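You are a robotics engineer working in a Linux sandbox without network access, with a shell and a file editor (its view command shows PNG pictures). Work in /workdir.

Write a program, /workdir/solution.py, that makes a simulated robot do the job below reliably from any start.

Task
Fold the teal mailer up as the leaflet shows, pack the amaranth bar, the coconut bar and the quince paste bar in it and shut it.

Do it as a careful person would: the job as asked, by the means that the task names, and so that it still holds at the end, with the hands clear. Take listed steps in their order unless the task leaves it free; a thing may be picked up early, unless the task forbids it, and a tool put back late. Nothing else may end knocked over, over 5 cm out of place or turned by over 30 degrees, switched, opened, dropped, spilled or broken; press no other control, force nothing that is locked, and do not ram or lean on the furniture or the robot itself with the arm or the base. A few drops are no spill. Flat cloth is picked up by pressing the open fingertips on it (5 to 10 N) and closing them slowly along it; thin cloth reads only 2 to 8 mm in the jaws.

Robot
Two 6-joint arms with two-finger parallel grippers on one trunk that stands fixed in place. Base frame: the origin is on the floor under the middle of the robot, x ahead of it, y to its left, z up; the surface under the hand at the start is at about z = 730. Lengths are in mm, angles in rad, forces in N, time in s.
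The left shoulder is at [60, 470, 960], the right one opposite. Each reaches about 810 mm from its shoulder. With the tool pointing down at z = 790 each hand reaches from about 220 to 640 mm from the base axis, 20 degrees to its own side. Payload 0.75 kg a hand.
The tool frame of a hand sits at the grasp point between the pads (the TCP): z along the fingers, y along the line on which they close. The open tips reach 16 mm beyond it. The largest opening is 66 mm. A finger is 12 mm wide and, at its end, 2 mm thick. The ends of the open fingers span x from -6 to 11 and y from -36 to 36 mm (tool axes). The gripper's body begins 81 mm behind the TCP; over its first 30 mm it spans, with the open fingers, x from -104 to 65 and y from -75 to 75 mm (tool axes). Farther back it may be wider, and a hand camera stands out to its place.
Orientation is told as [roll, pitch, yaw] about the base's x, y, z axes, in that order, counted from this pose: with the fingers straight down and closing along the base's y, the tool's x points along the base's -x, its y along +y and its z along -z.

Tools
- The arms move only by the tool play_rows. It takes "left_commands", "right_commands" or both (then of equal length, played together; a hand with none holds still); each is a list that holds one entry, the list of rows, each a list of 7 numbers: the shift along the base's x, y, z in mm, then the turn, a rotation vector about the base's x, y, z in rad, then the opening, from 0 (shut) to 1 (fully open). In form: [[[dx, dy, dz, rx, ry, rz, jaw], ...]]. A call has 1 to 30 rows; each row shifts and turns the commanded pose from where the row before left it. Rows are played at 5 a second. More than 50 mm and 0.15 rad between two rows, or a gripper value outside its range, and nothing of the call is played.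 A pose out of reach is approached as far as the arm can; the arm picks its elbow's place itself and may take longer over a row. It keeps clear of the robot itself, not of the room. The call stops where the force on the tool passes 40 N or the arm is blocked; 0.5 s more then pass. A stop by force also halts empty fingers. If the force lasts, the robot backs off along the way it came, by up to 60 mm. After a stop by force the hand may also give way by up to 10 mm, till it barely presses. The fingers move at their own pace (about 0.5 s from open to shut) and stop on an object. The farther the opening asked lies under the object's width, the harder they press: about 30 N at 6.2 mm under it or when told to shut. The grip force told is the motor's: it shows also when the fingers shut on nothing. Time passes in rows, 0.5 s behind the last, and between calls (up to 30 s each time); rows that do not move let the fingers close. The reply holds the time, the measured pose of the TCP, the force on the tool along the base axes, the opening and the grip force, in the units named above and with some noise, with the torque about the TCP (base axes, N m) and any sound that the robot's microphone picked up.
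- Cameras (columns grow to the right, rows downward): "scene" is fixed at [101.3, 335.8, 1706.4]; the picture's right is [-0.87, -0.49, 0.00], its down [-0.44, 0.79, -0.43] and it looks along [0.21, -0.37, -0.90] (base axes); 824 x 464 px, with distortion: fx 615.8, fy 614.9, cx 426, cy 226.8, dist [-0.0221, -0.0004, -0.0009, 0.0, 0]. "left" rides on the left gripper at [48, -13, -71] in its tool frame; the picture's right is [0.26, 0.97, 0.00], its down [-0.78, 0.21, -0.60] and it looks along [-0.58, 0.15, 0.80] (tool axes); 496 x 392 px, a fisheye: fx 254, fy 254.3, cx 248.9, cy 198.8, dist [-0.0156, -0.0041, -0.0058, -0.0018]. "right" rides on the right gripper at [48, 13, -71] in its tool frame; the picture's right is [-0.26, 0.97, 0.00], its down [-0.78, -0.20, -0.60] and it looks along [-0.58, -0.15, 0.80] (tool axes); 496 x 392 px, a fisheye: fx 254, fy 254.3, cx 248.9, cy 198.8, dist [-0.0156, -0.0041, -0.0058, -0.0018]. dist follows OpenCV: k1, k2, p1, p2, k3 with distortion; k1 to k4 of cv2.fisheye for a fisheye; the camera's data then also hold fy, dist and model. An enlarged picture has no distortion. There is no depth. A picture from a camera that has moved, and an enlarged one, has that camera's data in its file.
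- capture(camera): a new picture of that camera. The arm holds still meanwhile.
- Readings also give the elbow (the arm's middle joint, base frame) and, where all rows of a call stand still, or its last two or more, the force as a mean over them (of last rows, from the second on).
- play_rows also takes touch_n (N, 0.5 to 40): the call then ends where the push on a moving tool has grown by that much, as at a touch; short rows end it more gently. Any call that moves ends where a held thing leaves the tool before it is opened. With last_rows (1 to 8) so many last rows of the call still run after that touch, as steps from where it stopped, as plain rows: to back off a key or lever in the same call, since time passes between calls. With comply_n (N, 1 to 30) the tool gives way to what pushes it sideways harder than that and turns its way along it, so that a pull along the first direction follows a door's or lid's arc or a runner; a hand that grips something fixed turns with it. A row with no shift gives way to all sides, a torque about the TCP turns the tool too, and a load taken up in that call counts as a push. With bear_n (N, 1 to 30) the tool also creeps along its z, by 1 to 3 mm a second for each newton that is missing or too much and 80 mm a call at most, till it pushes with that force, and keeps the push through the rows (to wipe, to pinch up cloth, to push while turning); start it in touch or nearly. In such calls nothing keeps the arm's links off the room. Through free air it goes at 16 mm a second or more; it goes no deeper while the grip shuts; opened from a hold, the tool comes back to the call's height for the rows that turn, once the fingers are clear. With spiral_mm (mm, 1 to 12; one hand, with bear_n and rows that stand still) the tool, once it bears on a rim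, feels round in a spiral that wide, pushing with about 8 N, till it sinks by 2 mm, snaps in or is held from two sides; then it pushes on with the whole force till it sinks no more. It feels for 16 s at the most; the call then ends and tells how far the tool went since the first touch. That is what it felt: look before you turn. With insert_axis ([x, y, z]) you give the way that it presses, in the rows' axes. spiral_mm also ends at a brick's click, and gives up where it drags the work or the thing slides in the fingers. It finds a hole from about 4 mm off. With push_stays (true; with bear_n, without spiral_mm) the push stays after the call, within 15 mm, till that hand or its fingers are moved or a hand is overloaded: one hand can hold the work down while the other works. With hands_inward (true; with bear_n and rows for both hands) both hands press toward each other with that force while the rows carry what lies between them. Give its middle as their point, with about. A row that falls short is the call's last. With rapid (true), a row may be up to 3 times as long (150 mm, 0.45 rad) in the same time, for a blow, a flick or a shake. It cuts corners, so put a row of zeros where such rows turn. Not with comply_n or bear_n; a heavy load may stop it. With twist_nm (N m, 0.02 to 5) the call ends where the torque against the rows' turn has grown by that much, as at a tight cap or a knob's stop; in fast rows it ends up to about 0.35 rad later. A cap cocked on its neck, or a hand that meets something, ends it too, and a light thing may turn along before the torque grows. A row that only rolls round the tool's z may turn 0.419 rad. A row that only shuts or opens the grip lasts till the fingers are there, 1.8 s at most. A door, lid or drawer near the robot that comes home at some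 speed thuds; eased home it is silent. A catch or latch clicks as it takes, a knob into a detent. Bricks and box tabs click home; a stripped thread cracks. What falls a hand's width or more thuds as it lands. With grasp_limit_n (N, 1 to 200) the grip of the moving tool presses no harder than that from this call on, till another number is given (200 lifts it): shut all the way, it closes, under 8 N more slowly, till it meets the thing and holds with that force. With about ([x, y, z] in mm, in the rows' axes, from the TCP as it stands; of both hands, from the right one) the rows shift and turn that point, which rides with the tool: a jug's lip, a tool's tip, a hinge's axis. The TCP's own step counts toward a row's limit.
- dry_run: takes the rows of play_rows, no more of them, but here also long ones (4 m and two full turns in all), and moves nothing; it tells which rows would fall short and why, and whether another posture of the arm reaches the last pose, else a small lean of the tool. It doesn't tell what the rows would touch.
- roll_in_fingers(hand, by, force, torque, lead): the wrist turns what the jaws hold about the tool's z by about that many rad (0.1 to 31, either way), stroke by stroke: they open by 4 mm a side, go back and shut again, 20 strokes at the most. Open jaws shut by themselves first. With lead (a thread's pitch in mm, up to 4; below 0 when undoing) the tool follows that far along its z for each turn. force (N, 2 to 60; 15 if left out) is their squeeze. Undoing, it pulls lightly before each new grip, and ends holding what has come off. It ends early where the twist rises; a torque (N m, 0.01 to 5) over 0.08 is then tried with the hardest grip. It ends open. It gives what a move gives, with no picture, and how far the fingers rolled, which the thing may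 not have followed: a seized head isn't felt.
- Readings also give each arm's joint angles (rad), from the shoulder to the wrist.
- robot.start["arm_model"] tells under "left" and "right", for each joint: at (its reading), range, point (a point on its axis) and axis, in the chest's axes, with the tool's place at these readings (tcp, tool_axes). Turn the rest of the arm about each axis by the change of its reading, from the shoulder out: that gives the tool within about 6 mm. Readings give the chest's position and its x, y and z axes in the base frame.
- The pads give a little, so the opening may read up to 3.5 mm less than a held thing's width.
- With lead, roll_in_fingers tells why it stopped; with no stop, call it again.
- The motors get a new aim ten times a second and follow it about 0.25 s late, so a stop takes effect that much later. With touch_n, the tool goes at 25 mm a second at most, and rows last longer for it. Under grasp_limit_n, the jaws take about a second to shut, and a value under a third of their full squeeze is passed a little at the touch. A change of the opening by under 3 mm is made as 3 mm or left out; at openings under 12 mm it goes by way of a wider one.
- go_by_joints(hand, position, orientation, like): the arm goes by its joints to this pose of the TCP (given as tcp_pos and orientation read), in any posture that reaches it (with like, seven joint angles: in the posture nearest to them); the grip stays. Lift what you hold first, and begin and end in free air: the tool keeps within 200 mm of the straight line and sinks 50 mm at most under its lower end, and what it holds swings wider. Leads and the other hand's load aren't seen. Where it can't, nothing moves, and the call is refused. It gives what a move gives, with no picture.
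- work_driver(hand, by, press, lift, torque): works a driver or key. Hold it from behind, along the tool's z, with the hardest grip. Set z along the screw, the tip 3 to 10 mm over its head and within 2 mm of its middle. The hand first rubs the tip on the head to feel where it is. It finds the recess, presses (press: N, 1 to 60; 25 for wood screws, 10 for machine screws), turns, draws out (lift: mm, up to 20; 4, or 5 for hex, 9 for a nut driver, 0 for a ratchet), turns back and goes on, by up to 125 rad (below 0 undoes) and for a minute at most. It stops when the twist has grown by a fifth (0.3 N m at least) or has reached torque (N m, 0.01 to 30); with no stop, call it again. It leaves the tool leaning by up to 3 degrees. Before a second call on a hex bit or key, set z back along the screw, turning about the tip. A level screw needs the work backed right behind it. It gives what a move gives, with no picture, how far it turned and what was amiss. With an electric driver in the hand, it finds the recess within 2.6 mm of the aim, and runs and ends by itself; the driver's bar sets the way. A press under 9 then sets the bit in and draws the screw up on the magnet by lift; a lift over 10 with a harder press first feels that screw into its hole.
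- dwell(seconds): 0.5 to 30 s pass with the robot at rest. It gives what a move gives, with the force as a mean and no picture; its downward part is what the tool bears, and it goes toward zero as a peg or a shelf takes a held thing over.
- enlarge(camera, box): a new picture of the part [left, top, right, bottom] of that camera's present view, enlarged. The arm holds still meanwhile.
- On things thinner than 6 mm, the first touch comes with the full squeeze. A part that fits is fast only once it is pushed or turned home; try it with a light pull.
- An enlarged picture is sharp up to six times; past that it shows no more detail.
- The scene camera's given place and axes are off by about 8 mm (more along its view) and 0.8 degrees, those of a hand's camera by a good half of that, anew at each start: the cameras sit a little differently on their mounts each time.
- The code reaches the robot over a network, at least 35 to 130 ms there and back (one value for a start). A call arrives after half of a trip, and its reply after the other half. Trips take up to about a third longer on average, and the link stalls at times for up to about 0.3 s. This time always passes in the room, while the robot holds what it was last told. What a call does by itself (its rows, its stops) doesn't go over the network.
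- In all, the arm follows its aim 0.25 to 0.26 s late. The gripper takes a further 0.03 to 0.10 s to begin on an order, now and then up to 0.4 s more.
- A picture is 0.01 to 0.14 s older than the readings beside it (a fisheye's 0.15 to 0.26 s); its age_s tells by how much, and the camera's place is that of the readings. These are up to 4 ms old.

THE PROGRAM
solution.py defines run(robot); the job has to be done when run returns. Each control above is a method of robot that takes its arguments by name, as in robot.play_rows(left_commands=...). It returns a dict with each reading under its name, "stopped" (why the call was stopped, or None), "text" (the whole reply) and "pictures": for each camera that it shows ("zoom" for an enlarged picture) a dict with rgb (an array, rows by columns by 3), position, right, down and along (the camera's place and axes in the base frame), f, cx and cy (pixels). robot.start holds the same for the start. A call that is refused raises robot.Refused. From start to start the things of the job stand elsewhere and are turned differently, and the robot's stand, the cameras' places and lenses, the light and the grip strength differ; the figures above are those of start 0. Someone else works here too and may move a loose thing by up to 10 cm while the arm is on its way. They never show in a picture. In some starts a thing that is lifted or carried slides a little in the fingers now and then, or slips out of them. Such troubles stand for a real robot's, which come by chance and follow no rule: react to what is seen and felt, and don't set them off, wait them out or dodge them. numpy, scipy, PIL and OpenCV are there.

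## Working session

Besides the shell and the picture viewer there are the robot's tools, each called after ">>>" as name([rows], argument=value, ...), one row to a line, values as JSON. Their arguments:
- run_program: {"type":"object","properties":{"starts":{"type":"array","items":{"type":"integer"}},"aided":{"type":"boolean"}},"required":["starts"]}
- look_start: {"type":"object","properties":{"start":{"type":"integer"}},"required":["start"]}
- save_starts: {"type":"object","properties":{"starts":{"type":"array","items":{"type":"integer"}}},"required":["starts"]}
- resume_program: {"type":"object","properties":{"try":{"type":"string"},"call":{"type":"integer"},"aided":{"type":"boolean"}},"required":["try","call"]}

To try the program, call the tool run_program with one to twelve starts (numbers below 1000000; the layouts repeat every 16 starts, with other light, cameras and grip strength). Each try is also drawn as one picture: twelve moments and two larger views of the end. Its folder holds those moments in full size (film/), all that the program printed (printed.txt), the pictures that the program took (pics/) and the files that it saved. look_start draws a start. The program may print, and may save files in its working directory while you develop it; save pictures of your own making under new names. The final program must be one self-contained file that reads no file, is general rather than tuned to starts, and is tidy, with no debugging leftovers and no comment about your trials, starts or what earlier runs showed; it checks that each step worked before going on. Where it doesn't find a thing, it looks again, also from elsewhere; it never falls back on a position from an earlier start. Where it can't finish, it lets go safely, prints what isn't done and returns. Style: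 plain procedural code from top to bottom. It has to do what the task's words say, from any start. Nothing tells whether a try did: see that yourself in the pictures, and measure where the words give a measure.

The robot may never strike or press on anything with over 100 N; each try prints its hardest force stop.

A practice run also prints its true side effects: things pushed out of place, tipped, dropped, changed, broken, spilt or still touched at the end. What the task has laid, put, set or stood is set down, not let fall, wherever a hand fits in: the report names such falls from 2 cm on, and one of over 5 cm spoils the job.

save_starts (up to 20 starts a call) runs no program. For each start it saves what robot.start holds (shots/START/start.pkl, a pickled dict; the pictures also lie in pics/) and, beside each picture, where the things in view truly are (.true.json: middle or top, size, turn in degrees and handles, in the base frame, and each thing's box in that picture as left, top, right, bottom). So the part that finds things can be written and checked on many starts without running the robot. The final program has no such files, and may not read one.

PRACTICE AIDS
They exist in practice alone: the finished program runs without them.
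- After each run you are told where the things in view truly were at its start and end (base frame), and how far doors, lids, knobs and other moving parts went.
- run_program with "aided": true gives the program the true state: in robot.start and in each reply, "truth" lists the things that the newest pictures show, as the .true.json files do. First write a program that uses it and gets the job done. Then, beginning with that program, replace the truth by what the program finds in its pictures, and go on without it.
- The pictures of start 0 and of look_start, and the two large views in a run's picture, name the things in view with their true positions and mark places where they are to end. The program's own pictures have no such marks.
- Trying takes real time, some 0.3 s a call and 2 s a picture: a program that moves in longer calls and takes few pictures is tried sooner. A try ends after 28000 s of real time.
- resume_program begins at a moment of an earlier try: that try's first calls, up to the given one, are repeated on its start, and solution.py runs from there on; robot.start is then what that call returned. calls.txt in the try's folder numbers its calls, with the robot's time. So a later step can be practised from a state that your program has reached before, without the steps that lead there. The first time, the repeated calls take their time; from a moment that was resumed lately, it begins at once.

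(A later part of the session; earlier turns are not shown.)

View /tmp/a.png

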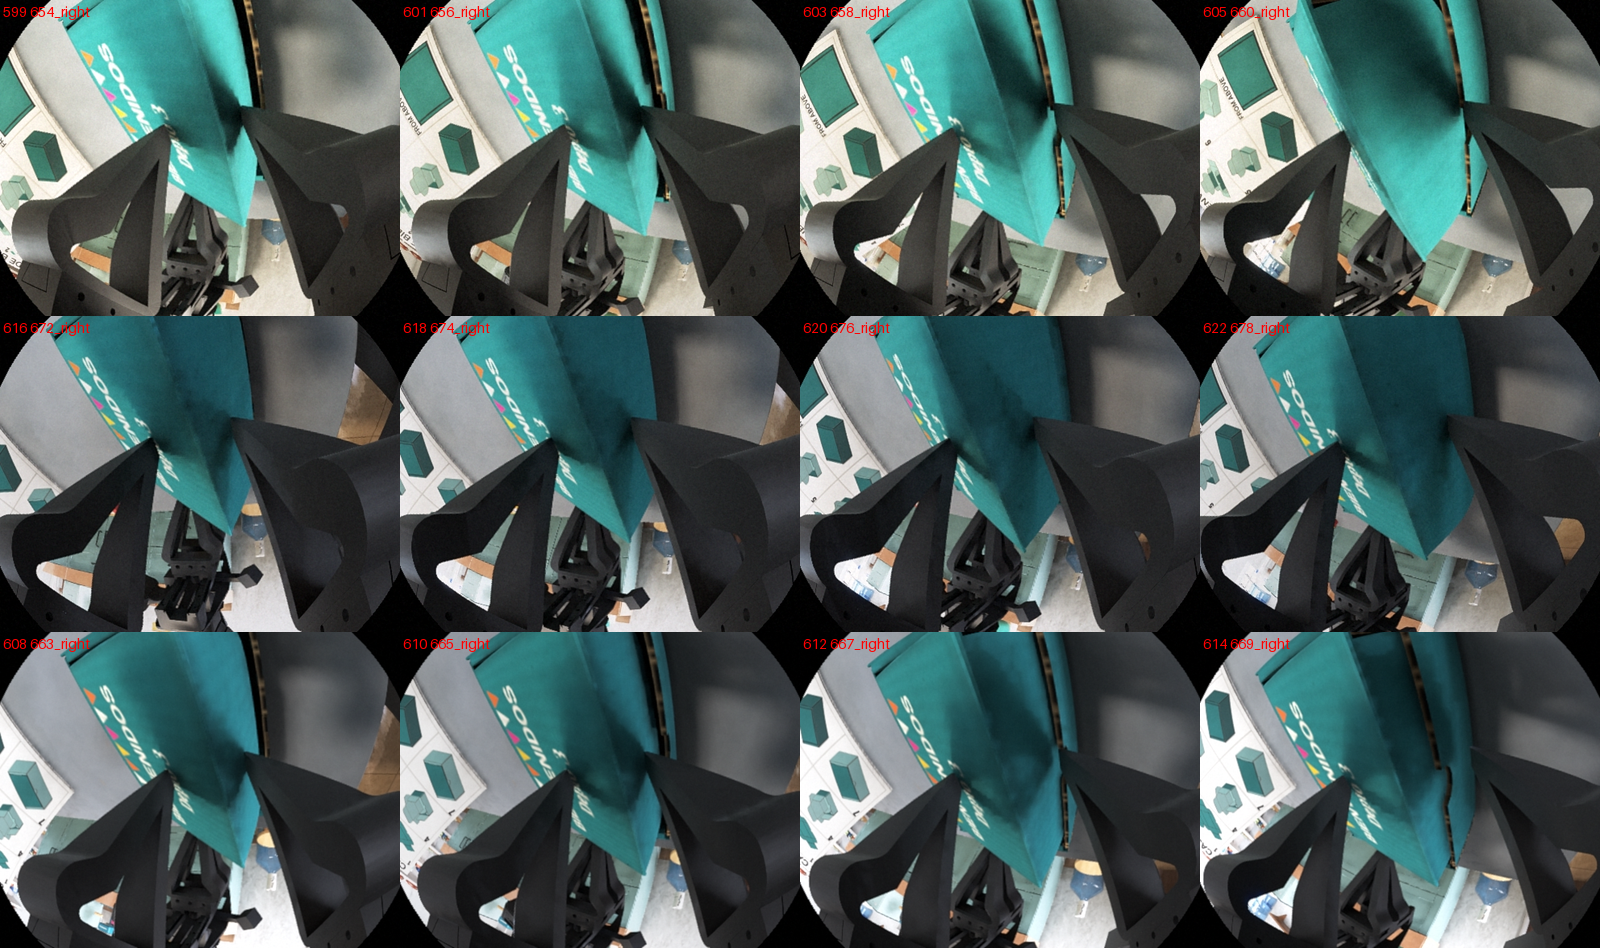

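```bash
cd /workdir; wc -l src/*.py dev/harness.py; cat src/a_geom.py src/b_arm.py
```

```text
  167 src/a_geom.py
  243 src/b_arm.py
  237 src/c_see.py
  238 src/d_track.py
  100 src/e_drag.py
  204 src/f_fold.py
  233 src/g_sides.py
  108 src/h_lid.py
  114 src/i_bars.py
  258 src/j_pack.py
   73 src/k_main.py
   76 dev/harness.py
 2051 total
import time
from itertools import chain, product
from types import SimpleNamespace

import cv2
import numpy as np
from scipy.optimize import least_squares
from scipy.spatial.transform import Rotation

LEFT, RIGHT = 'left', 'right'
SIDE = {LEFT: 1, RIGHT: -1}
OTHER = {LEFT: RIGHT, RIGHT: LEFT}
UP = np.array([0., 0., 1.])

world = SimpleNamespace()                       # robot, newest reply, scene camera, who holds what
box = SimpleNamespace()                         # the mailer's place and crease angles
arms = {hand: SimpleNamespace() for hand in SIDE}


class Amiss(Exception):
    """A step has not gone as planned."""


# ---------------------------------------------------------------- geometry

def unit(v):
    return np.asarray(v, float) / np.linalg.norm(v)


def turn_by(vector):
    return cv2.Rodrigues(np.asarray(vector, float))[0]


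def turn_of(matrix):
    return Rotation.from_matrix(matrix).as_rotvec()


def about_y(angle):
    c, s = np.cos(angle), np.sin(angle)
    return np.array([[c, 0, s], [0, 1, 0], [-s, 0, c]])


def about_z(angle):
    c, s = np.cos(angle), np.sin(angle)
    return np.array([[c, -s, 0], [s, c, 0], [0, 0, 1]])


def heading(matrix):
    return np.arctan2(matrix[1, 0], matrix[0, 0])


def inside(polygon, points):
    a, b = polygon[None], np.roll(polygon, -1, 0)[None]
    x, y = points[:, :1], points[:, 1:2]
    cut = a[..., 0] + (b[..., 0] - a[..., 0]) * (y - a[..., 1]) / (b[..., 1] - a[..., 1] + 1e-9)
    return (((a[..., 1] > y) != (b[..., 1] > y)) & (x < cut)).sum(1) % 2 == 1


# ---------------------------------------------------------------- the mailer
# The mailer's frame lies in the middle of its floor: x to the right wall, y to the lid, z up.

HALF_CARD = 1.5


def mailer_panels():
    """Each panel's parent, a point on its crease, the crease's direction and its flat outline."""
    def mirrored(half):
        return half + [(-x, y) for x, y in half[::-1]]

    table = {
        'floor': (None, (0, 0), (0, 0), mirrored([(83.3, -51.5), (83.3, 51.5)])),
        'front': ('floor', (0, -51.5), (-1, 0), mirrored(
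            [(1, -99.2), (6, -100.8), (9.4, -104.4), (11.2, -110.1), (80.3, -110.1), (80.3, -51.5)])),
        'back': ('floor', (0, 51.5), (1, 0), mirrored([(80.3, 51.5), (80.3, 110.6)])),
        'lid': ('back', (0, 110.6), (1, 0), mirrored([(72.6, 110.6), (72.6, 210)])),
        'tuck': ('lid', (0, 210), (1, 0), mirrored(
            [(67.5, 210), (67.5, 241.4), (65.9, 249.3), (61, 256.6), (54.2, 261.2), (45.7, 262.9)]))}
    for hand, side in SIDE.items():
        for name, parent, crease, outline in (
                ('outer', 'floor', 83.3,
                 [(83.3, -51.6), (89, -53), (142.4, -53), (142.4, 53), (89, 53), (83.3, 51.6)]),
                ('top', hand + ' outer', 142.4, [(142.4, -48.7), (149.2, -48.4), (149.2, 48.4), (142.4, 48.7)]),
                ('inner', hand + ' top', 149.2, [(149.2, -48.4), (205.6, -45.5), (205.6, 45.5), (149.2, 48.4)]),
                ('front ear', 'front', 79.9,
                 [(79.9, -108), (101.8, -106.8), (127, -92.4), (127, -59), (122.8, -54.7), (79.9, -54.7)]),
                ('back ear', 'back', 79.9,
                 [(79.9, 54.7), (122.8, 54.7), (127, 59), (127, 92.4), (101.8, 106.8), (79.9, 108)]),
                ('wing', 'lid', 72.1,
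                 [(72.1, 113.4), (80, 114.4), (85.8, 116.7), (96.6, 123.6), (105.8, 132.6), (114, 143),
                  (121.9, 155.6), (121.9, 186), (72.1, 204.2)])):
            table[f'{hand} {name}'] = (parent, (-side * crease, 0), (0, side),
                                       [(-side * x, y) for x, y in outline][::-side])
    return {name: SimpleNamespace(parent=parent, pivot=np.array([*pivot, 0.]), axis=np.array([*axis, 0.]),
                                  outline=np.array(outline, float))
            for name, (parent, pivot, axis, outline) in table.items()}


PANELS = mailer_panels()


def panel_frames(angles):
    """Turn and shift that bring each panel from the flat blank to its folded place."""
    frames = {None: (np.eye(3), np.zeros(3))}
    for name, panel in PANELS.items():
        fold = turn_by(panel.axis * np.radians(angles.get(name, 0)))
        turn, shift = frames[panel.parent]
        frames[name] = (turn @ fold, turn @ (panel.pivot - fold @ panel.pivot) + shift)
    del frames[None]
    return frames


def edge_samples():
    """Points along the rims of both faces of all panels: their panel's number, place and direction."""
    found = []
    for number, panel in enumerate(PANELS.values()):
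        steps = np.roll(panel.outline, -1, 0) - panel.outline
        beyond = panel.outline + steps / 2 + [.8 * unit([y, -x]) for x, y in steps]
        panel.creased = np.any([inside(other.outline, beyond) for other in PANELS.values()], 0)
        for start, step in zip(panel.outline, steps):
            count = int(np.linalg.norm(step) / 4.5)
            found += [(number, *(start + step * (i + .5) / count), face, *unit(step), 0)
                      for i in range(count) for face in (-HALF_CARD, HALF_CARD)]
    found = np.array(found)
    return found[:, 0].astype(int), found[:, 1:4], found[:, 4:7]


EDGE_PANEL, EDGE_POINT, EDGE_ALONG = edge_samples()


def at(x, y, z):
    """A point of the mailer's frame in the base frame."""
    return box.centre + box.turn @ [x, y, z]


def table_height():
    return box.centre[2] - HALF_CARD


def in_box(point):
    return (point - box.centre) @ box.turn


def on_panel(name, point, angles=None):
    """Where a point of the flat blank is now, or would be with some crease angles changed."""
    turn, shift = panel_frames({**box.angles, **(angles or {})})[name]
    return at(*(turn @ np.asarray(point, float) + shift))


def tilt(lean, toward):
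    side = np.radians(toward)
    return turn_by(np.radians(lean) * np.array([-np.sin(side), np.cos(side), 0]))


def leaning(lean, toward, spin):
    """Fingers down, the camera on the side `spin`, the wrist leant to the side `toward` (degrees)."""
    return tilt(lean, toward) @ about_z(np.radians(spin)) @ np.diag([1., -1, -1])


def tool(hand, lean, toward, spin, second_lean=(0, 0)):
    """The same in the mailer's frame, and then leant to another side: told for the right hand, mirrored for the left."""
    turn = tilt(*second_lean) @ leaning(lean, toward, spin)
    return box.turn @ (turn if hand == RIGHT else np.diag([-1, 1, 1]) @ turn @ np.diag([1, -1, 1]))


def own(hand, x, y, z=0.):
    """A point told for the right hand's half of the mailer, in this hand's half."""
    return np.array([-SIDE[hand] * x, y, z], float)

# ---------------------------------------------------------------- the arms

DOWN = np.diag([-1., 1., -1.])                  # the tool's axes at orientation zero
TIP = np.array([3.5, 0, 17.3])                  # between the fingers' ends, in the tool frame
OPENING = 66.
LINKS = np.array([(0, 0, 0), (60, 0, 300), (0, 0, 0), (0, 0, 300), (0, 0, 0), (0, 0, 200.)])
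STIFFNESS = np.array([240, 265, 227, 60, 80, 20.])              # N m per rad
FRICTION = np.array([3.5, 17.3, 7.8, 4.6, 4.9, 5.8]) * 1e-3     # how far a moving joint trails for it
SHOULDER_STOP, ELBOW_STRAIGHT = 1.215, .3
HAND_BODY = [((-36, -92, -200), (36, 92, -62)), ((-128, -45, -200), (78, 45, -60))]    # with a margin, in the tool frame
OPEN_FINGERS = [((-32, -62, -90), (32, 62, 0))]
ERROR_SPREAD = np.array([.02, .02, .02, .04, .04, .04, 4, 4, 3, 1.5, 1.5, 1.5])


def shoulder(hand):
    return np.array([60., 470 * SIDE[hand], 960])


def forward(hand, joints):
    place, turn = shoulder(hand), np.eye(3)
    for number, (angle, link) in enumerate(zip(joints, LINKS)):
        turn = turn @ (about_y(angle) if number in (1, 2, 4) else about_z(-SIDE[hand] * angle))
        place = place + turn @ link
    return place, turn


def inverse(hand, place, turn, near=None):
    """The joint angles for a pose of the TCP, or None out of reach."""
    side, upper, bend = SIDE[hand], np.hypot(60, 300), np.arctan2(60, 300)
    wrist = place - 200 * turn[:, 2] - shoulder(hand)
    span = np.linalg.norm(wrist)
    if span > upper + 299.5:
        return None
    swing = np.arctan2(wrist[1], wrist[0])
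    lift = (np.arctan2(np.hypot(*wrist[:2]), wrist[2]) - bend
            - np.arccos(np.clip((upper ** 2 + span ** 2 - 300 ** 2) / (2 * upper * span), -1, 1)))
    elbow = np.pi + bend - np.arccos(np.clip((upper ** 2 + 300 ** 2 - span ** 2) / (600 * upper), -1, 1))
    rest = (about_z(swing) @ about_y(lift + elbow)).T @ turn
    postures = [np.array([-side * swing, lift, elbow, -side * np.arctan2(g * rest[1, 2], g * rest[0, 2]),
                          g * np.arccos(np.clip(rest[2, 2], -1, 1)),
                          -side * np.arctan2(g * rest[2, 1], -g * rest[2, 0])]) for g in (1, -1)]
    return postures[0] if near is None else min(postures, key=lambda q: np.abs(q - near)[3:5].sum())


def take_in(reply):
    world.reply = reply
    world.clicks += 'heard: click' in reply['text']


def read_pose(hand):
    reply = world.reply
    return (np.array(reply[hand + '_tcp_pos'], float),
            Rotation.from_euler('xyz', reply[hand + '_orientation']).as_matrix() @ DOWN)


def read_joints(hand):
    told = np.delete(np.array(world.reply[hand + '_joint angles'], float), 2)
    exact = inverse(hand, *read_pose(hand), told)
    return told if exact is None else exact


def tip_at(hand, joints, errors=None):
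    """The fingertips' true pose at these readings, given the arm's measured errors."""
    errors = arms[hand].errors if errors is None else errors
    place, turn = forward(hand, joints + errors[:6])
    return place + errors[6:9] + turn @ (errors[9:] + TIP), turn


def tip_pose(hand, joints=None):
    place, turn = tip_at(hand, read_joints(hand) if joints is None else joints)
    return place + arms[hand].offset, turn


def joints_for(hand, tip, turn, near=None):
    arm = arms[hand]
    joints = inverse(hand, tip - arm.offset - arm.errors[6:9] - turn @ (arm.errors[9:] + TIP), turn, near)
    if joints is None or joints[1] - arm.errors[1] > SHOULDER_STOP or joints[2] - arm.errors[2] < ELBOW_STRAIGHT:
        raise Amiss(f'a place is out of the {hand} arm\'s reach')
    return joints - arm.errors[:6]


def giving(joints, work):
    """How far the soft joints give under the load whose work (N m) at a posture is `work`."""
    return np.array([work(joints + nudge) - work(joints) for nudge in 1e-5 * np.eye(6)]) / 1e-5 / STIFFNESS


def leads(hand, joints):
    """How far the command has to be ahead of each joint, when it rises and when it falls."""
    def weight(q):
        place, turn = forward(hand, q)
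        return 3.01 * np.cos(q[1]) - .6 * np.sin(q[1]) + .00525 * place[2] - .606 * turn[2, 2] - .019 * turn[2, 0]

    sag = giving(joints, weight)
    return sag + np.outer([1, -1], FRICTION + .22 * np.abs(sag)) + arms[hand].extra_leads


def trail(hand):
    """How far the commanded joints are ahead of the read ones."""
    joints = read_joints(hand)
    commanded = inverse(hand, *arms[hand].command, joints)
    return leads(hand, joints).mean(0) if commanded is None else commanded - joints


def anchor(hand):
    """Plan on from where the arm has really got to, without load."""
    arm = arms[hand]
    arm.joints = arm.aim = read_joints(hand)
    arm.travelled, arm.push = np.zeros(6), np.zeros(3)
    rising, falling = leads(hand, arm.joints)
    arm.slack = np.clip((trail(hand) - falling) / (rising - falling), 0, 1)


def row_to(hand, joints, jaw, push):
    """The rows to one posture: each joint's command is led by its friction, its sag and the push."""
    arm = arms[hand]
    aim = joints + (giving(joints, lambda q: tip_at(hand, q)[0] @ push / 1000) if push.any() else 0)
    change = aim - arm.aim
    moves = np.abs(change) > .0012
    arm.slack = np.where(moves, change > 0, arm.slack)
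    arm.travelled = np.where(moves, change + arm.travelled * (change * arm.travelled > 0), arm.travelled)
    rising, falling = leads(hand, joints)
    place, turn = forward(hand, aim + falling + arm.slack * (rising - falling))
    shift, twist = place - arm.command[0], turn_of(turn @ arm.command[1].T)
    count = int(max(np.linalg.norm(shift) / 48, np.linalg.norm(twist) / .145)) + 1
    arm.command, arm.aim = (place, turn), np.where(moves, aim, arm.aim)
    arm.joints, arm.jaw, arm.push = joints, jaw, push
    return [[*map(float, shift / count), *map(float, twist / count), float(jaw)]] * count


def rows_to(hand, tip=None, turn=None, jaw=None, push=None, step=10):
    """Rows straight from the planned pose to a new one; what isn't given is kept."""
    arm, rows = arms[hand], []
    (old_tip, old_turn), old_jaw, old_push = tip_pose(hand, arm.joints), arm.jaw, arm.push
    arm.turn = arm.turn if turn is None else turn
    shift = np.zeros(3) if tip is None else tip - old_tip
    twist = turn_of(arm.turn @ old_turn.T)
    opening = 0 if jaw is None else jaw - old_jaw
    load = np.zeros(3) if push is None else push - old_push
    count = int(max(np.linalg.norm(shift) / step, 130 * np.linalg.norm(twist) / step, np.linalg.norm(load) / 4.1)) + 1
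    for part in np.arange(1, count + 1) / count:
        joints = joints_for(hand, old_tip + shift * part, turn_by(twist * part) @ old_turn, arm.joints)
        rows += row_to(hand, joints, np.clip(old_jaw + opening * part, 0, 1), old_push + load * part)
    return rows


def command_outright(hand, joints):
    """Go to these joint angles; after it the commanded pose is known, whatever it was before."""
    arm = arms[hand]
    arm.command = forward(hand, joints)
    take_in(world.robot.go_by_joints(
        hand=hand, position=arm.command[0].tolist(), like=np.insert(joints, 2, 0).tolist(),
        orientation=Rotation.from_matrix(arm.command[1] @ DOWN).as_euler('xyz').tolist()))
    anchor(hand)


def resync(hand):
    """After a stop or another call that has changed the commanded pose by itself."""
    command_outright(hand, read_joints(hand) + leads(hand, read_joints(hand)).mean(0))


def play(rows, **options):
    """Play the rows of one hand or both."""
    length = max(map(len, rows.values()))
    rows = {hand: part + [[0.] * 6 + part[-1][6:]] * (length - len(part)) for hand, part in rows.items()}
    for first in range(0, length, 30):
        take_in(world.robot.play_rows(
            **{hand + '_commands': [part[first:first + 30]] for hand, part in rows.items()}, **options))
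        if world.reply['stopped'] or 'out of reach' in world.reply['text']:
            raise Amiss(f'a move was cut short ({world.reply["stopped"] or "out of reach"})')


def move(hand, *tips, **how):
    play({hand: [row for tip in tips or [None] for row in rows_to(hand, tip, **how)]})


def set_jaw(hand, jaw, **options):
    """Open or shut the fingers where they are."""
    arms[hand].jaw = jaw
    play({hand: [[0.] * 6 + [float(jaw)]] * 3}, **options)


def learn_leads(hand):
    """After a move through free air: how far each joint has trailed in the direction that it went."""
    arm, behind = arms[hand], trail(hand)
    rising = arm.travelled > 0
    miss = np.clip(behind - np.where(rising, *leads(hand, arm.joints)), -.012, .012) * (np.abs(arm.travelled) > .015)
    arm.extra_leads = arm.extra_leads + miss * np.where([rising, ~rising], .5, .1)
    anchor(hand)


def place_tip(hand, tip, turn=None, jaw=None, tries=2, step=15):
    """Straight through free air, and once more if the tip isn't there."""
    for _ in range(tries):
        anchor(hand)
        move(hand, tip, turn=turn, jaw=jaw, step=step)
        learn_leads(hand)
        if np.linalg.norm(tip_pose(hand)[0] - tip) < 1:
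            break


def rows_by_joints(hand, tip, turn, jaw):
    arm = arms[hand]
    anchor(hand)
    start, goal = arm.joints, joints_for(hand, tip, turn)
    count = int(max(np.linalg.norm(tip - tip_pose(hand)[0]) / 40, np.abs(goal - start).max() / .13)) + 1
    arm.turn = turn
    return [row for i in range(count)
            for row in row_to(hand, start + (goal - start) * (i + 1) / count, arm.jaw if jaw is None else jaw, arm.push)]


def travel(hand, tip, turn, jaw=None):
    """A long way through free air, straight in the joints."""
    travel_both({hand: (tip, turn, jaw)})


def travel_both(goals):
    play({hand: rows_by_joints(hand, *goal) for hand, goal in goals.items()})
    for hand in goals:
        learn_leads(hand)


def touch_down(hand, point, force):
    """Lower the tip onto a level face at this point and press; the height at which it stands."""
    play({hand: rows_to(hand, point, step=6) + rows_to(hand, push=-force * UP)})
    return tip_pose(hand)[0][2]


def lift(hand, height, step=20):
    anchor(hand)
    move(hand, tip_pose(hand)[0] + height * UP, step=step)


def draw_back(hand, length, step=20):
    """Leave along the fingers' own line."""
    anchor(hand)
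    tip, turn = tip_pose(hand)
    move(hand, tip - length * turn[:, 2], step=step)


def wait(seconds):
    take_in(world.robot.dwell(seconds=seconds))
```

```bash
cd /workdir; cat src/g_sides.py src/h_lid.py
```

```text
# ---------------------------------------------------------------- holding the mailer by its front wall

def stand_by(hand):
    travel(hand, at(*own(hand, 200, -35, 160)), tool(hand, 30, 0, 135))


def let_go_front():
    if world.holder:
        hand, world.holder = world.holder, None
        move(hand, push=np.zeros(3))
        set_jaw(hand, .4)
        draw_back(hand, 110)
        stand_by(hand)


def grip_front(hand):
    """Take the front wall between the fingers, near this hand's end of it."""
    turn, spot = tool(hand, 37, 0, 180, (2, -90)), own(hand, 31, -97.5)
    travel(hand, at(*own(hand, 120, -70, 150)), turn, .5)
    travel(hand, on_panel('front', spot) - 50 * turn[:, 2], turn)
    look(hand)
    place_tip(hand, on_panel('front', spot), tries=1)
    world.holder = hand
    set_jaw(hand, 0, grasp_limit_n=30)
    if not 1 < world.reply[hand + '_width'] < 5:
        raise Amiss('the fingers have missed the front wall')
    box.centre = box.centre + (on_panel('front', spot) - on_panel('front', spot, {'front': 87})) * [1, 1, 0]
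    box.angles['front'] = 87


def hold_front(hand, place):
    """Hold the mailer down by its front wall, and first slide it to this place unless it lies there."""
    if world.holder != hand:
        let_go_front()
        grip_front(hand)
    if not lies_at(place, 12, 4):
        shift, angle = off_place(place)
        grip, turn = tip_pose(hand, arms[hand].joints)[0] - box.centre, about_z(angle)
        move(hand, push=np.zeros(3))
        move(hand, box.centre + shift + turn @ grip, turn=turn @ arms[hand].turn, step=8)
        box.centre, box.turn = box.centre + shift, turn @ box.turn
    if not arms[hand].push.any():
        move(hand, push=-12 * UP)


# ---------------------------------------------------------------- the ears

def fold_ear(hand, end):
    """Push an ear round with the shut fingers, far enough for it to stay square."""
    name, top = f'{hand} {end} ear', 155
    hold_front(OTHER[hand], EAR_PLACE)
    turn = tool(hand, 45, -27, -54) if end == 'back' else tool(hand, 43, -10, -50)

    def place(angle, gap=0):
        height = 51.5 + np.interp(angle, [30, 110], [12, 34])
        return touching(name, own(hand, 118, height if end == 'back' else -height), {name: angle}, turn, gap)

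    travel(hand, place(0, 8) - 70 * turn[:, 2], turn, 0)
    look(hand)
    place_tip(hand, place(0, 8), tries=1)
    move(hand, *map(place, np.linspace(0, top, 8)), step=9)
    shot(hand, 'bent')  #D
    wait(15)
    move(hand, *[place(angle, 3) for angle in (130, 105, 80)], step=12)
    draw_back(hand, 70)
    box.angles[name] = 90
    if end == 'back':
        measure(hand, 'back', 60, 95, 3)
    if measure(hand, name, 0, 90, 6) < 65:
        raise Amiss(f'the {name} does not stay folded')


def straighten_back(hand):
    """Bring the back wall upright again by a push on the lid."""
    hold_front(OTHER[hand], EAR_PLACE)
    turn = tool(hand, 48, 0, 0, (4, 90))

    def against(angle, gap=0):
        return touching('lid', own(hand, 38, 195), {'back': angle}, turn, gap)

    travel(hand, at(*own(hand, 170, 70, 190)), turn, 0)
    travel(hand, against(60, 6) - 45 * turn[:, 2], turn)
    place_tip(hand, against(60, 6), tries=1)
    move(hand, *map(against, (70, 80, 91)), step=9)
    move(hand, against(78, 3), step=12)
    draw_back(hand, 60)
    box.angles['back'] = 85
    measure(hand, 'back', 60, 100, 3)
    travel(hand, at(*own(hand, 190, 30, 190)), turn)


# ---------------------------------------------------------------- the side walls

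def rolled(hand, outer, roll):
    return {hand + ' outer': outer, hand + ' top': .35 * roll, hand + ' inner': .65 * roll}


def latched(hand):
    return {hand + ' outer': 90, hand + ' top': 81, hand + ' inner': 98}


def raise_side(hand):
    """Prise the side's free edge off the table, get behind it and crease the side wall."""
    hold_front(OTHER[hand], SIDE_PLACES[hand])
    inner, edge = hand + ' inner', own(hand, 205.6, -27, -HALF_CARD)
    for force in (11, 13, 15, 15, None):
        travel(hand, at(*own(hand, 205, -27, 70)), tool(hand, 10, 0, 90), .6)
        measure(hand, inner, 0, 40)
        if in_box(on_panel(inner, edge))[2] > 7:
            break
        if not force:
            raise Amiss(f'the {hand} side does not lift off the table')
        prise(hand, [hand + ' top', inner], inner, edge, 56, force)
        box.angles[inner] = 12
    arms[hand].turn = tool(hand, 19, 0, 85, (3, -90))
    move(hand, beside(hand, inner, edge, 15, 14) + 25 * UP, beside(hand, inner, edge, 15, 14), step=14)
    poses = [(0, 12), (11, 23), (22, 32), (34, 32), (45, 32), (60, 32), (75, 34), (90, 35), (90, 43)]
    swing(hand, inner, edge, [rolled(hand, *pose) for pose in poses], 15, 1.5, 12)
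    shot(hand, 'up')  #D
    wait(3)
    swing(hand, inner, edge - 3 * UP, [rolled(hand, *pose) for pose in ((88, 35), (70, 33), (45, 30))], 12, 0, 16)
    lift(hand, 40)
    box.angles.update(rolled(hand, 50, 30))
    look(hand, [rolled(hand, outer, roll) for outer in range(0, 71, 5) for roll in (5, 20, 35)])
    if box.angles[hand + ' outer'] < 25:
        raise Amiss(f'the {hand} side has not come up')


def leading(hand, outer, roll, gap=0):
    """The pose in which the inner finger's end lies on the side's inner wall, folded so far."""
    turn = tool(hand, 20, 0, 90, (np.interp(outer, [50, 86], [2, 10]), -90))
    end = touching(hand + ' inner', own(hand, 172, -18), rolled(hand, outer, roll), turn, gap, (SIDE[hand],))
    return end - SIDE[hand] * turn[:, 1] * 14, turn, 28 / OPENING


def astride_wall(hand, x, z, width, lean):
    """The pose with the inner finger's end at this place and the outer finger outside the side wall."""
    turn = tool(hand, lean, 0, 90, (10, -90))
    return at(*own(hand, x, -18, z)) - SIDE[hand] * turn[:, 1] * width / 2, turn, width / OPENING


def wall_stands(hand):
    """Look at a side from over it: whether its wall stands upright."""
    tip, turn, jaw = leading(hand, 35, 25, 12)
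    travel(hand, tip + box.turn @ own(hand, 22, 0, 60), turn, jaw)
    look(hand, [latched(hand)] + [rolled(hand, outer, roll) for outer in range(36, 61, 8) for roll in (20, 60, 90, 120)])
    return box.angles[hand + ' outer'] > 80


def roll_in(hand):
    """Stand the side wall up, roll its inner wall down over the ears and pinch the two together."""
    place_tip(hand, *leading(hand, 35, 25, 12), tries=1)
    play({hand: [row for pose in ((50, 30), (70, 35), (86, 42)) for row in rows_to(hand, *leading(hand, *pose), step=9)]},
         grasp_limit_n=14)
    shot(hand, 'landed')  #D
    for angle in np.radians((40, 68, 96)):      # on an arc round the wall's top, so that the upper crease bends first
        cos, sin = np.cos(angle), np.sin(angle)
        play({hand: rows_to(hand, *astride_wall(hand, 83 - 24 * sin, 59 + 24 * cos, 34, 20),
                            push=-7 * box.turn @ own(hand, cos, 0, sin), step=4)})
        shot(hand, 'plunge')  #D
    for *pose, push in ((65, 45, 28, 14, 8), (69, 38, 21, 6, 7), (63, 30, 26, 3, 4), (56, 13, 30, 0, 2)):
        play({hand: rows_to(hand, *astride_wall(hand, *pose), push=-push * UP, step=4)})
        shot(hand, 'plunge')  #D
    try:
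        play({hand: rows_to(hand, at(*own(hand, 77, -22, 16)), jaw=.2, push=np.zeros(3), step=2) + rows_to(hand) * 2},
             grasp_limit_n=30)
    except Amiss:                               # snapping in, the inner wall leaves the fingers, which ends the call
        resync(hand)
        resync(OTHER[hand])
        move(OTHER[hand], push=-12 * UP)
    shot(hand, 'snapped')  #D
    move(hand, at(*own(hand, 80, -20, 18)), step=3)


def roll_side(hand):
    """Roll a side in and draw its inner wall down till the tab clicks into the floor."""
    hold_front(OTHER[hand], SIDE_PLACES[hand])
    clicks = world.clicks
    if not wall_stands(hand):
        roll_in(hand)
        for grip, outward, down in ((14, 0, 22), (14, 8, 27), (20, 10, 27)):
            if world.clicks == clicks:
                set_jaw(hand, 0, grasp_limit_n=grip)
                move(hand, push=box.turn @ own(hand, outward, 0, -down))
                wait(1)
                shot(hand, 'pinch', [hand + ' top'])  #D
        move(hand, push=np.zeros(3))
        set_jaw(hand, .4)
        box.angles.update(latched(hand) if world.clicks > clicks else rolled(hand, 50, 110))
        anchor(hand)
        move(hand, at(*own(hand, 80, -32, 75)), at(*own(hand, 110, -40, 120)), step=14)
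        if not wall_stands(hand):
            raise Amiss(f'the {hand} wall has sprung open')
    if world.clicks == clicks:
        press_wall(hand, 20)
        shot(hand, 'pressed', [hand + ' top'])  #D
        move(hand, push=np.zeros(3))
        draw_back(hand, 80)
    box.angles.update({**latched(hand), hand + ' front ear': 90, hand + ' back ear': 90, 'front': 88, 'back': 88})
    box.locked.update(name for name in box.angles if name.startswith(hand))
    stand_by(hand)


def lean_lid():
    """Push the lid back a little by the tuck flap's edge: its wing overhangs the way of the side wall."""
    hold_front(RIGHT, SIDE_PLACES[LEFT])
    turn = tool(LEFT, 25, 0, 30)

    def against(lid, gap=0):
        return on_panel('tuck', (-38, 265 + gap, 0), {'lid': lid}) + 14 * turn[:, 2]

    travel(LEFT, at(-150, -35, 160), turn, 0)
    first = measure(LEFT, 'lid', -20, 20, 2)
    if first > -1:
        place_tip(LEFT, against(first, 14), tries=1)
        move(LEFT, *map(against, np.linspace(first, -25, 4)), step=9)
        shot(LEFT, 'bent')  #D
        move(LEFT, against(0, 10), at(-150, -35, 160), step=14)
        box.angles['lid'] = -4
        if measure(LEFT, 'lid', -20, 20, 2) > 3:
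            raise Amiss('the lid does not stay back')


def press_wall(hand, force):
    """Press the shut fingertips on the top of this hand's side wall."""
    turn = tool(hand, 40, 0, -90)
    travel(hand, at(*own(hand, 175, -20, 130)), turn, 0)
    travel(hand, at(*own(hand, 125, 10, 110)), turn)
    look(hand)
    place_tip(hand, at(*own(hand, 81, 10, 68)))
    touch_down(hand, at(*own(hand, 80, 10, 61)), force)


# ---------------------------------------------------------------- the lid

def fold_wing(hand):
    """Push a wing round with the shut fingers, which turn along with it."""
    hold_front(OTHER[hand], LID_PLACE)
    name = hand + ' wing'

    def pose(angle, give=0, gap=0):
        toward = np.interp(angle, [20, 130], [30, -16])
        turn = tool(hand, 64, toward, 88 + toward)
        return touching(name, own(hand, 110, 148), {name: angle, 'lid': box.angles['lid'] + give}, turn, gap), turn

    tip, turn = pose(0, 0, 10)
    travel(hand, at(*own(hand, 220, 40, 150)), turn, 0)
    travel(hand, tip - 40 * turn[:, 2], turn)
    measure(hand, 'lid', -18, 18, 3)
    place_tip(hand, *pose(0, 0, 10), tries=1)
    stops = ((0, 0), (20, 8), (45, 10), (70, 7), (90, 3), (115, -2), (140, -6), (158, -8))
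    play({hand: [row for stop in stops for row in rows_to(hand, *pose(*stop), step=9)]})
    shot(hand, 'bent')  #D
    wait(15)
    move(hand, *[pose(angle, -4, 3)[0] for angle in (135, 110, 85)], step=12)
    draw_back(hand, 70)
    box.angles[name] = 95
    if measure(hand, name, 0, 100, 5) < 85:
        raise Amiss(f'the {name} does not stay folded')
    stand_by(hand)


def open_lid():
    """Bend the lid back by a wing's edge, so that a hand fits into the box."""
    hold_front(RIGHT, LID_PLACE)
    turn = tool(LEFT, 64, 0, 88)

    def against(lid, gap=0):
        return on_panel('left wing', own(LEFT, 131 + gap, 168), {'lid': lid}) + 20 * turn[:, 2]

    travel(LEFT, against(box.angles['lid'], 12) - 90 * turn[:, 2], turn, 0)
    first = measure(LEFT, 'lid', -50, 20, 3)
    place_tip(LEFT, against(first, 12), tries=1)
    move(LEFT, *map(against, np.linspace(first, -88, 9)), step=9)
    shot(LEFT, 'bent')  #D
    wait(5)
    move(LEFT, *[against(lid, 5) for lid in np.linspace(-88, -30, 4)], step=12)
    draw_back(LEFT, 90)
    box.angles['lid'] = -45
    if measure(LEFT, 'lid', -70, 20, 3) > -36:
        raise Amiss('the lid does not stay open')
    stand_by(LEFT)
    hold_front(RIGHT, PACK_PLACE)
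    let_go_front()
    stand_aside(RIGHT)


def shut_lid():
    """Tip the lid forward, then lead it down between the open fingers, which bend the tuck flap in behind the front wall."""
    if not lies_at(PACK_PLACE, 16, 6):
        hold_front(RIGHT, PACK_PLACE)
        let_go_front()
    press_wall(LEFT, 10)
    turn = tool(RIGHT, 64, 15, -75)

    def against(lid, gap=0):
        return touching('lid', (48, 185, 0), {'lid': lid}, turn, gap)

    def astride(lid, tuck, wider=0):
        angles = {'lid': lid, 'tuck': tuck}
        back, front = (on_panel(name, (10, y, -HALF_CARD), angles) for name, y in (('lid', 176), ('tuck', 235)))
        span = (back - front) @ box.turn
        width = np.linalg.norm(span) + wider
        return (back - unit(back - front) * width / 2,
                tool(RIGHT, np.interp(lid, [30, 70], [28, 6]), 0, 0, (np.degrees(np.arctan2(span[2], span[1])), -90)),
                min(width / OPENING, 1))

    if box.angles['lid'] < 15:
        first = box.angles['lid'] - 10
        travel(RIGHT, against(first, 8) - 110 * turn[:, 2], turn, 0)
        look(RIGHT)
        place_tip(RIGHT, against(first, 8), tries=1)
        move(RIGHT, *map(against, np.linspace(first, 58, 8)), step=10)
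        shot(RIGHT, 'tipped')  #D
        move(RIGHT, *[against(lid, 4) for lid in (40, 20)], step=12)
        draw_back(RIGHT, 80)
        box.angles['lid'] = 24
        measure(RIGHT, 'lid', -10, 45, 3)
    tip, turn, jaw = astride(box.angles['lid'], box.angles['tuck'], 8)
    travel(RIGHT, at(130, 10, 200), turn, jaw)
    travel(RIGHT, tip - 50 * turn[:, 2], turn)
    look(RIGHT)
    place_tip(RIGHT, *astride(box.angles['lid'], box.angles['tuck'], 8), tries=1)
    for stop in ((32, 88), (40, 104), (50, 114), (58, 114), (66, 114), (70, 108, 10), (78, 100, 18), (90, 90, 14)):
        play({RIGHT: rows_to(RIGHT, *astride(*stop), step=5)})
        shot(RIGHT, f'lid {stop}')  #D
    move(RIGHT, push=-8 * UP)
    shot(RIGHT, 'down')  #D
    checkpoint('shut')  #D
    wait(30)
    move(RIGHT, push=np.zeros(3))
    lift(RIGHT, 28, 6)
    draw_back(RIGHT, 70)
    box.angles.update(lid=90, tuck=90)
    if measure(RIGHT, 'lid', 30, 94, 3) < 83:
        raise Amiss('the lid does not stay shut')
    move(LEFT, push=np.zeros(3))
    draw_back(LEFT, 90)
    stand_aside()
```

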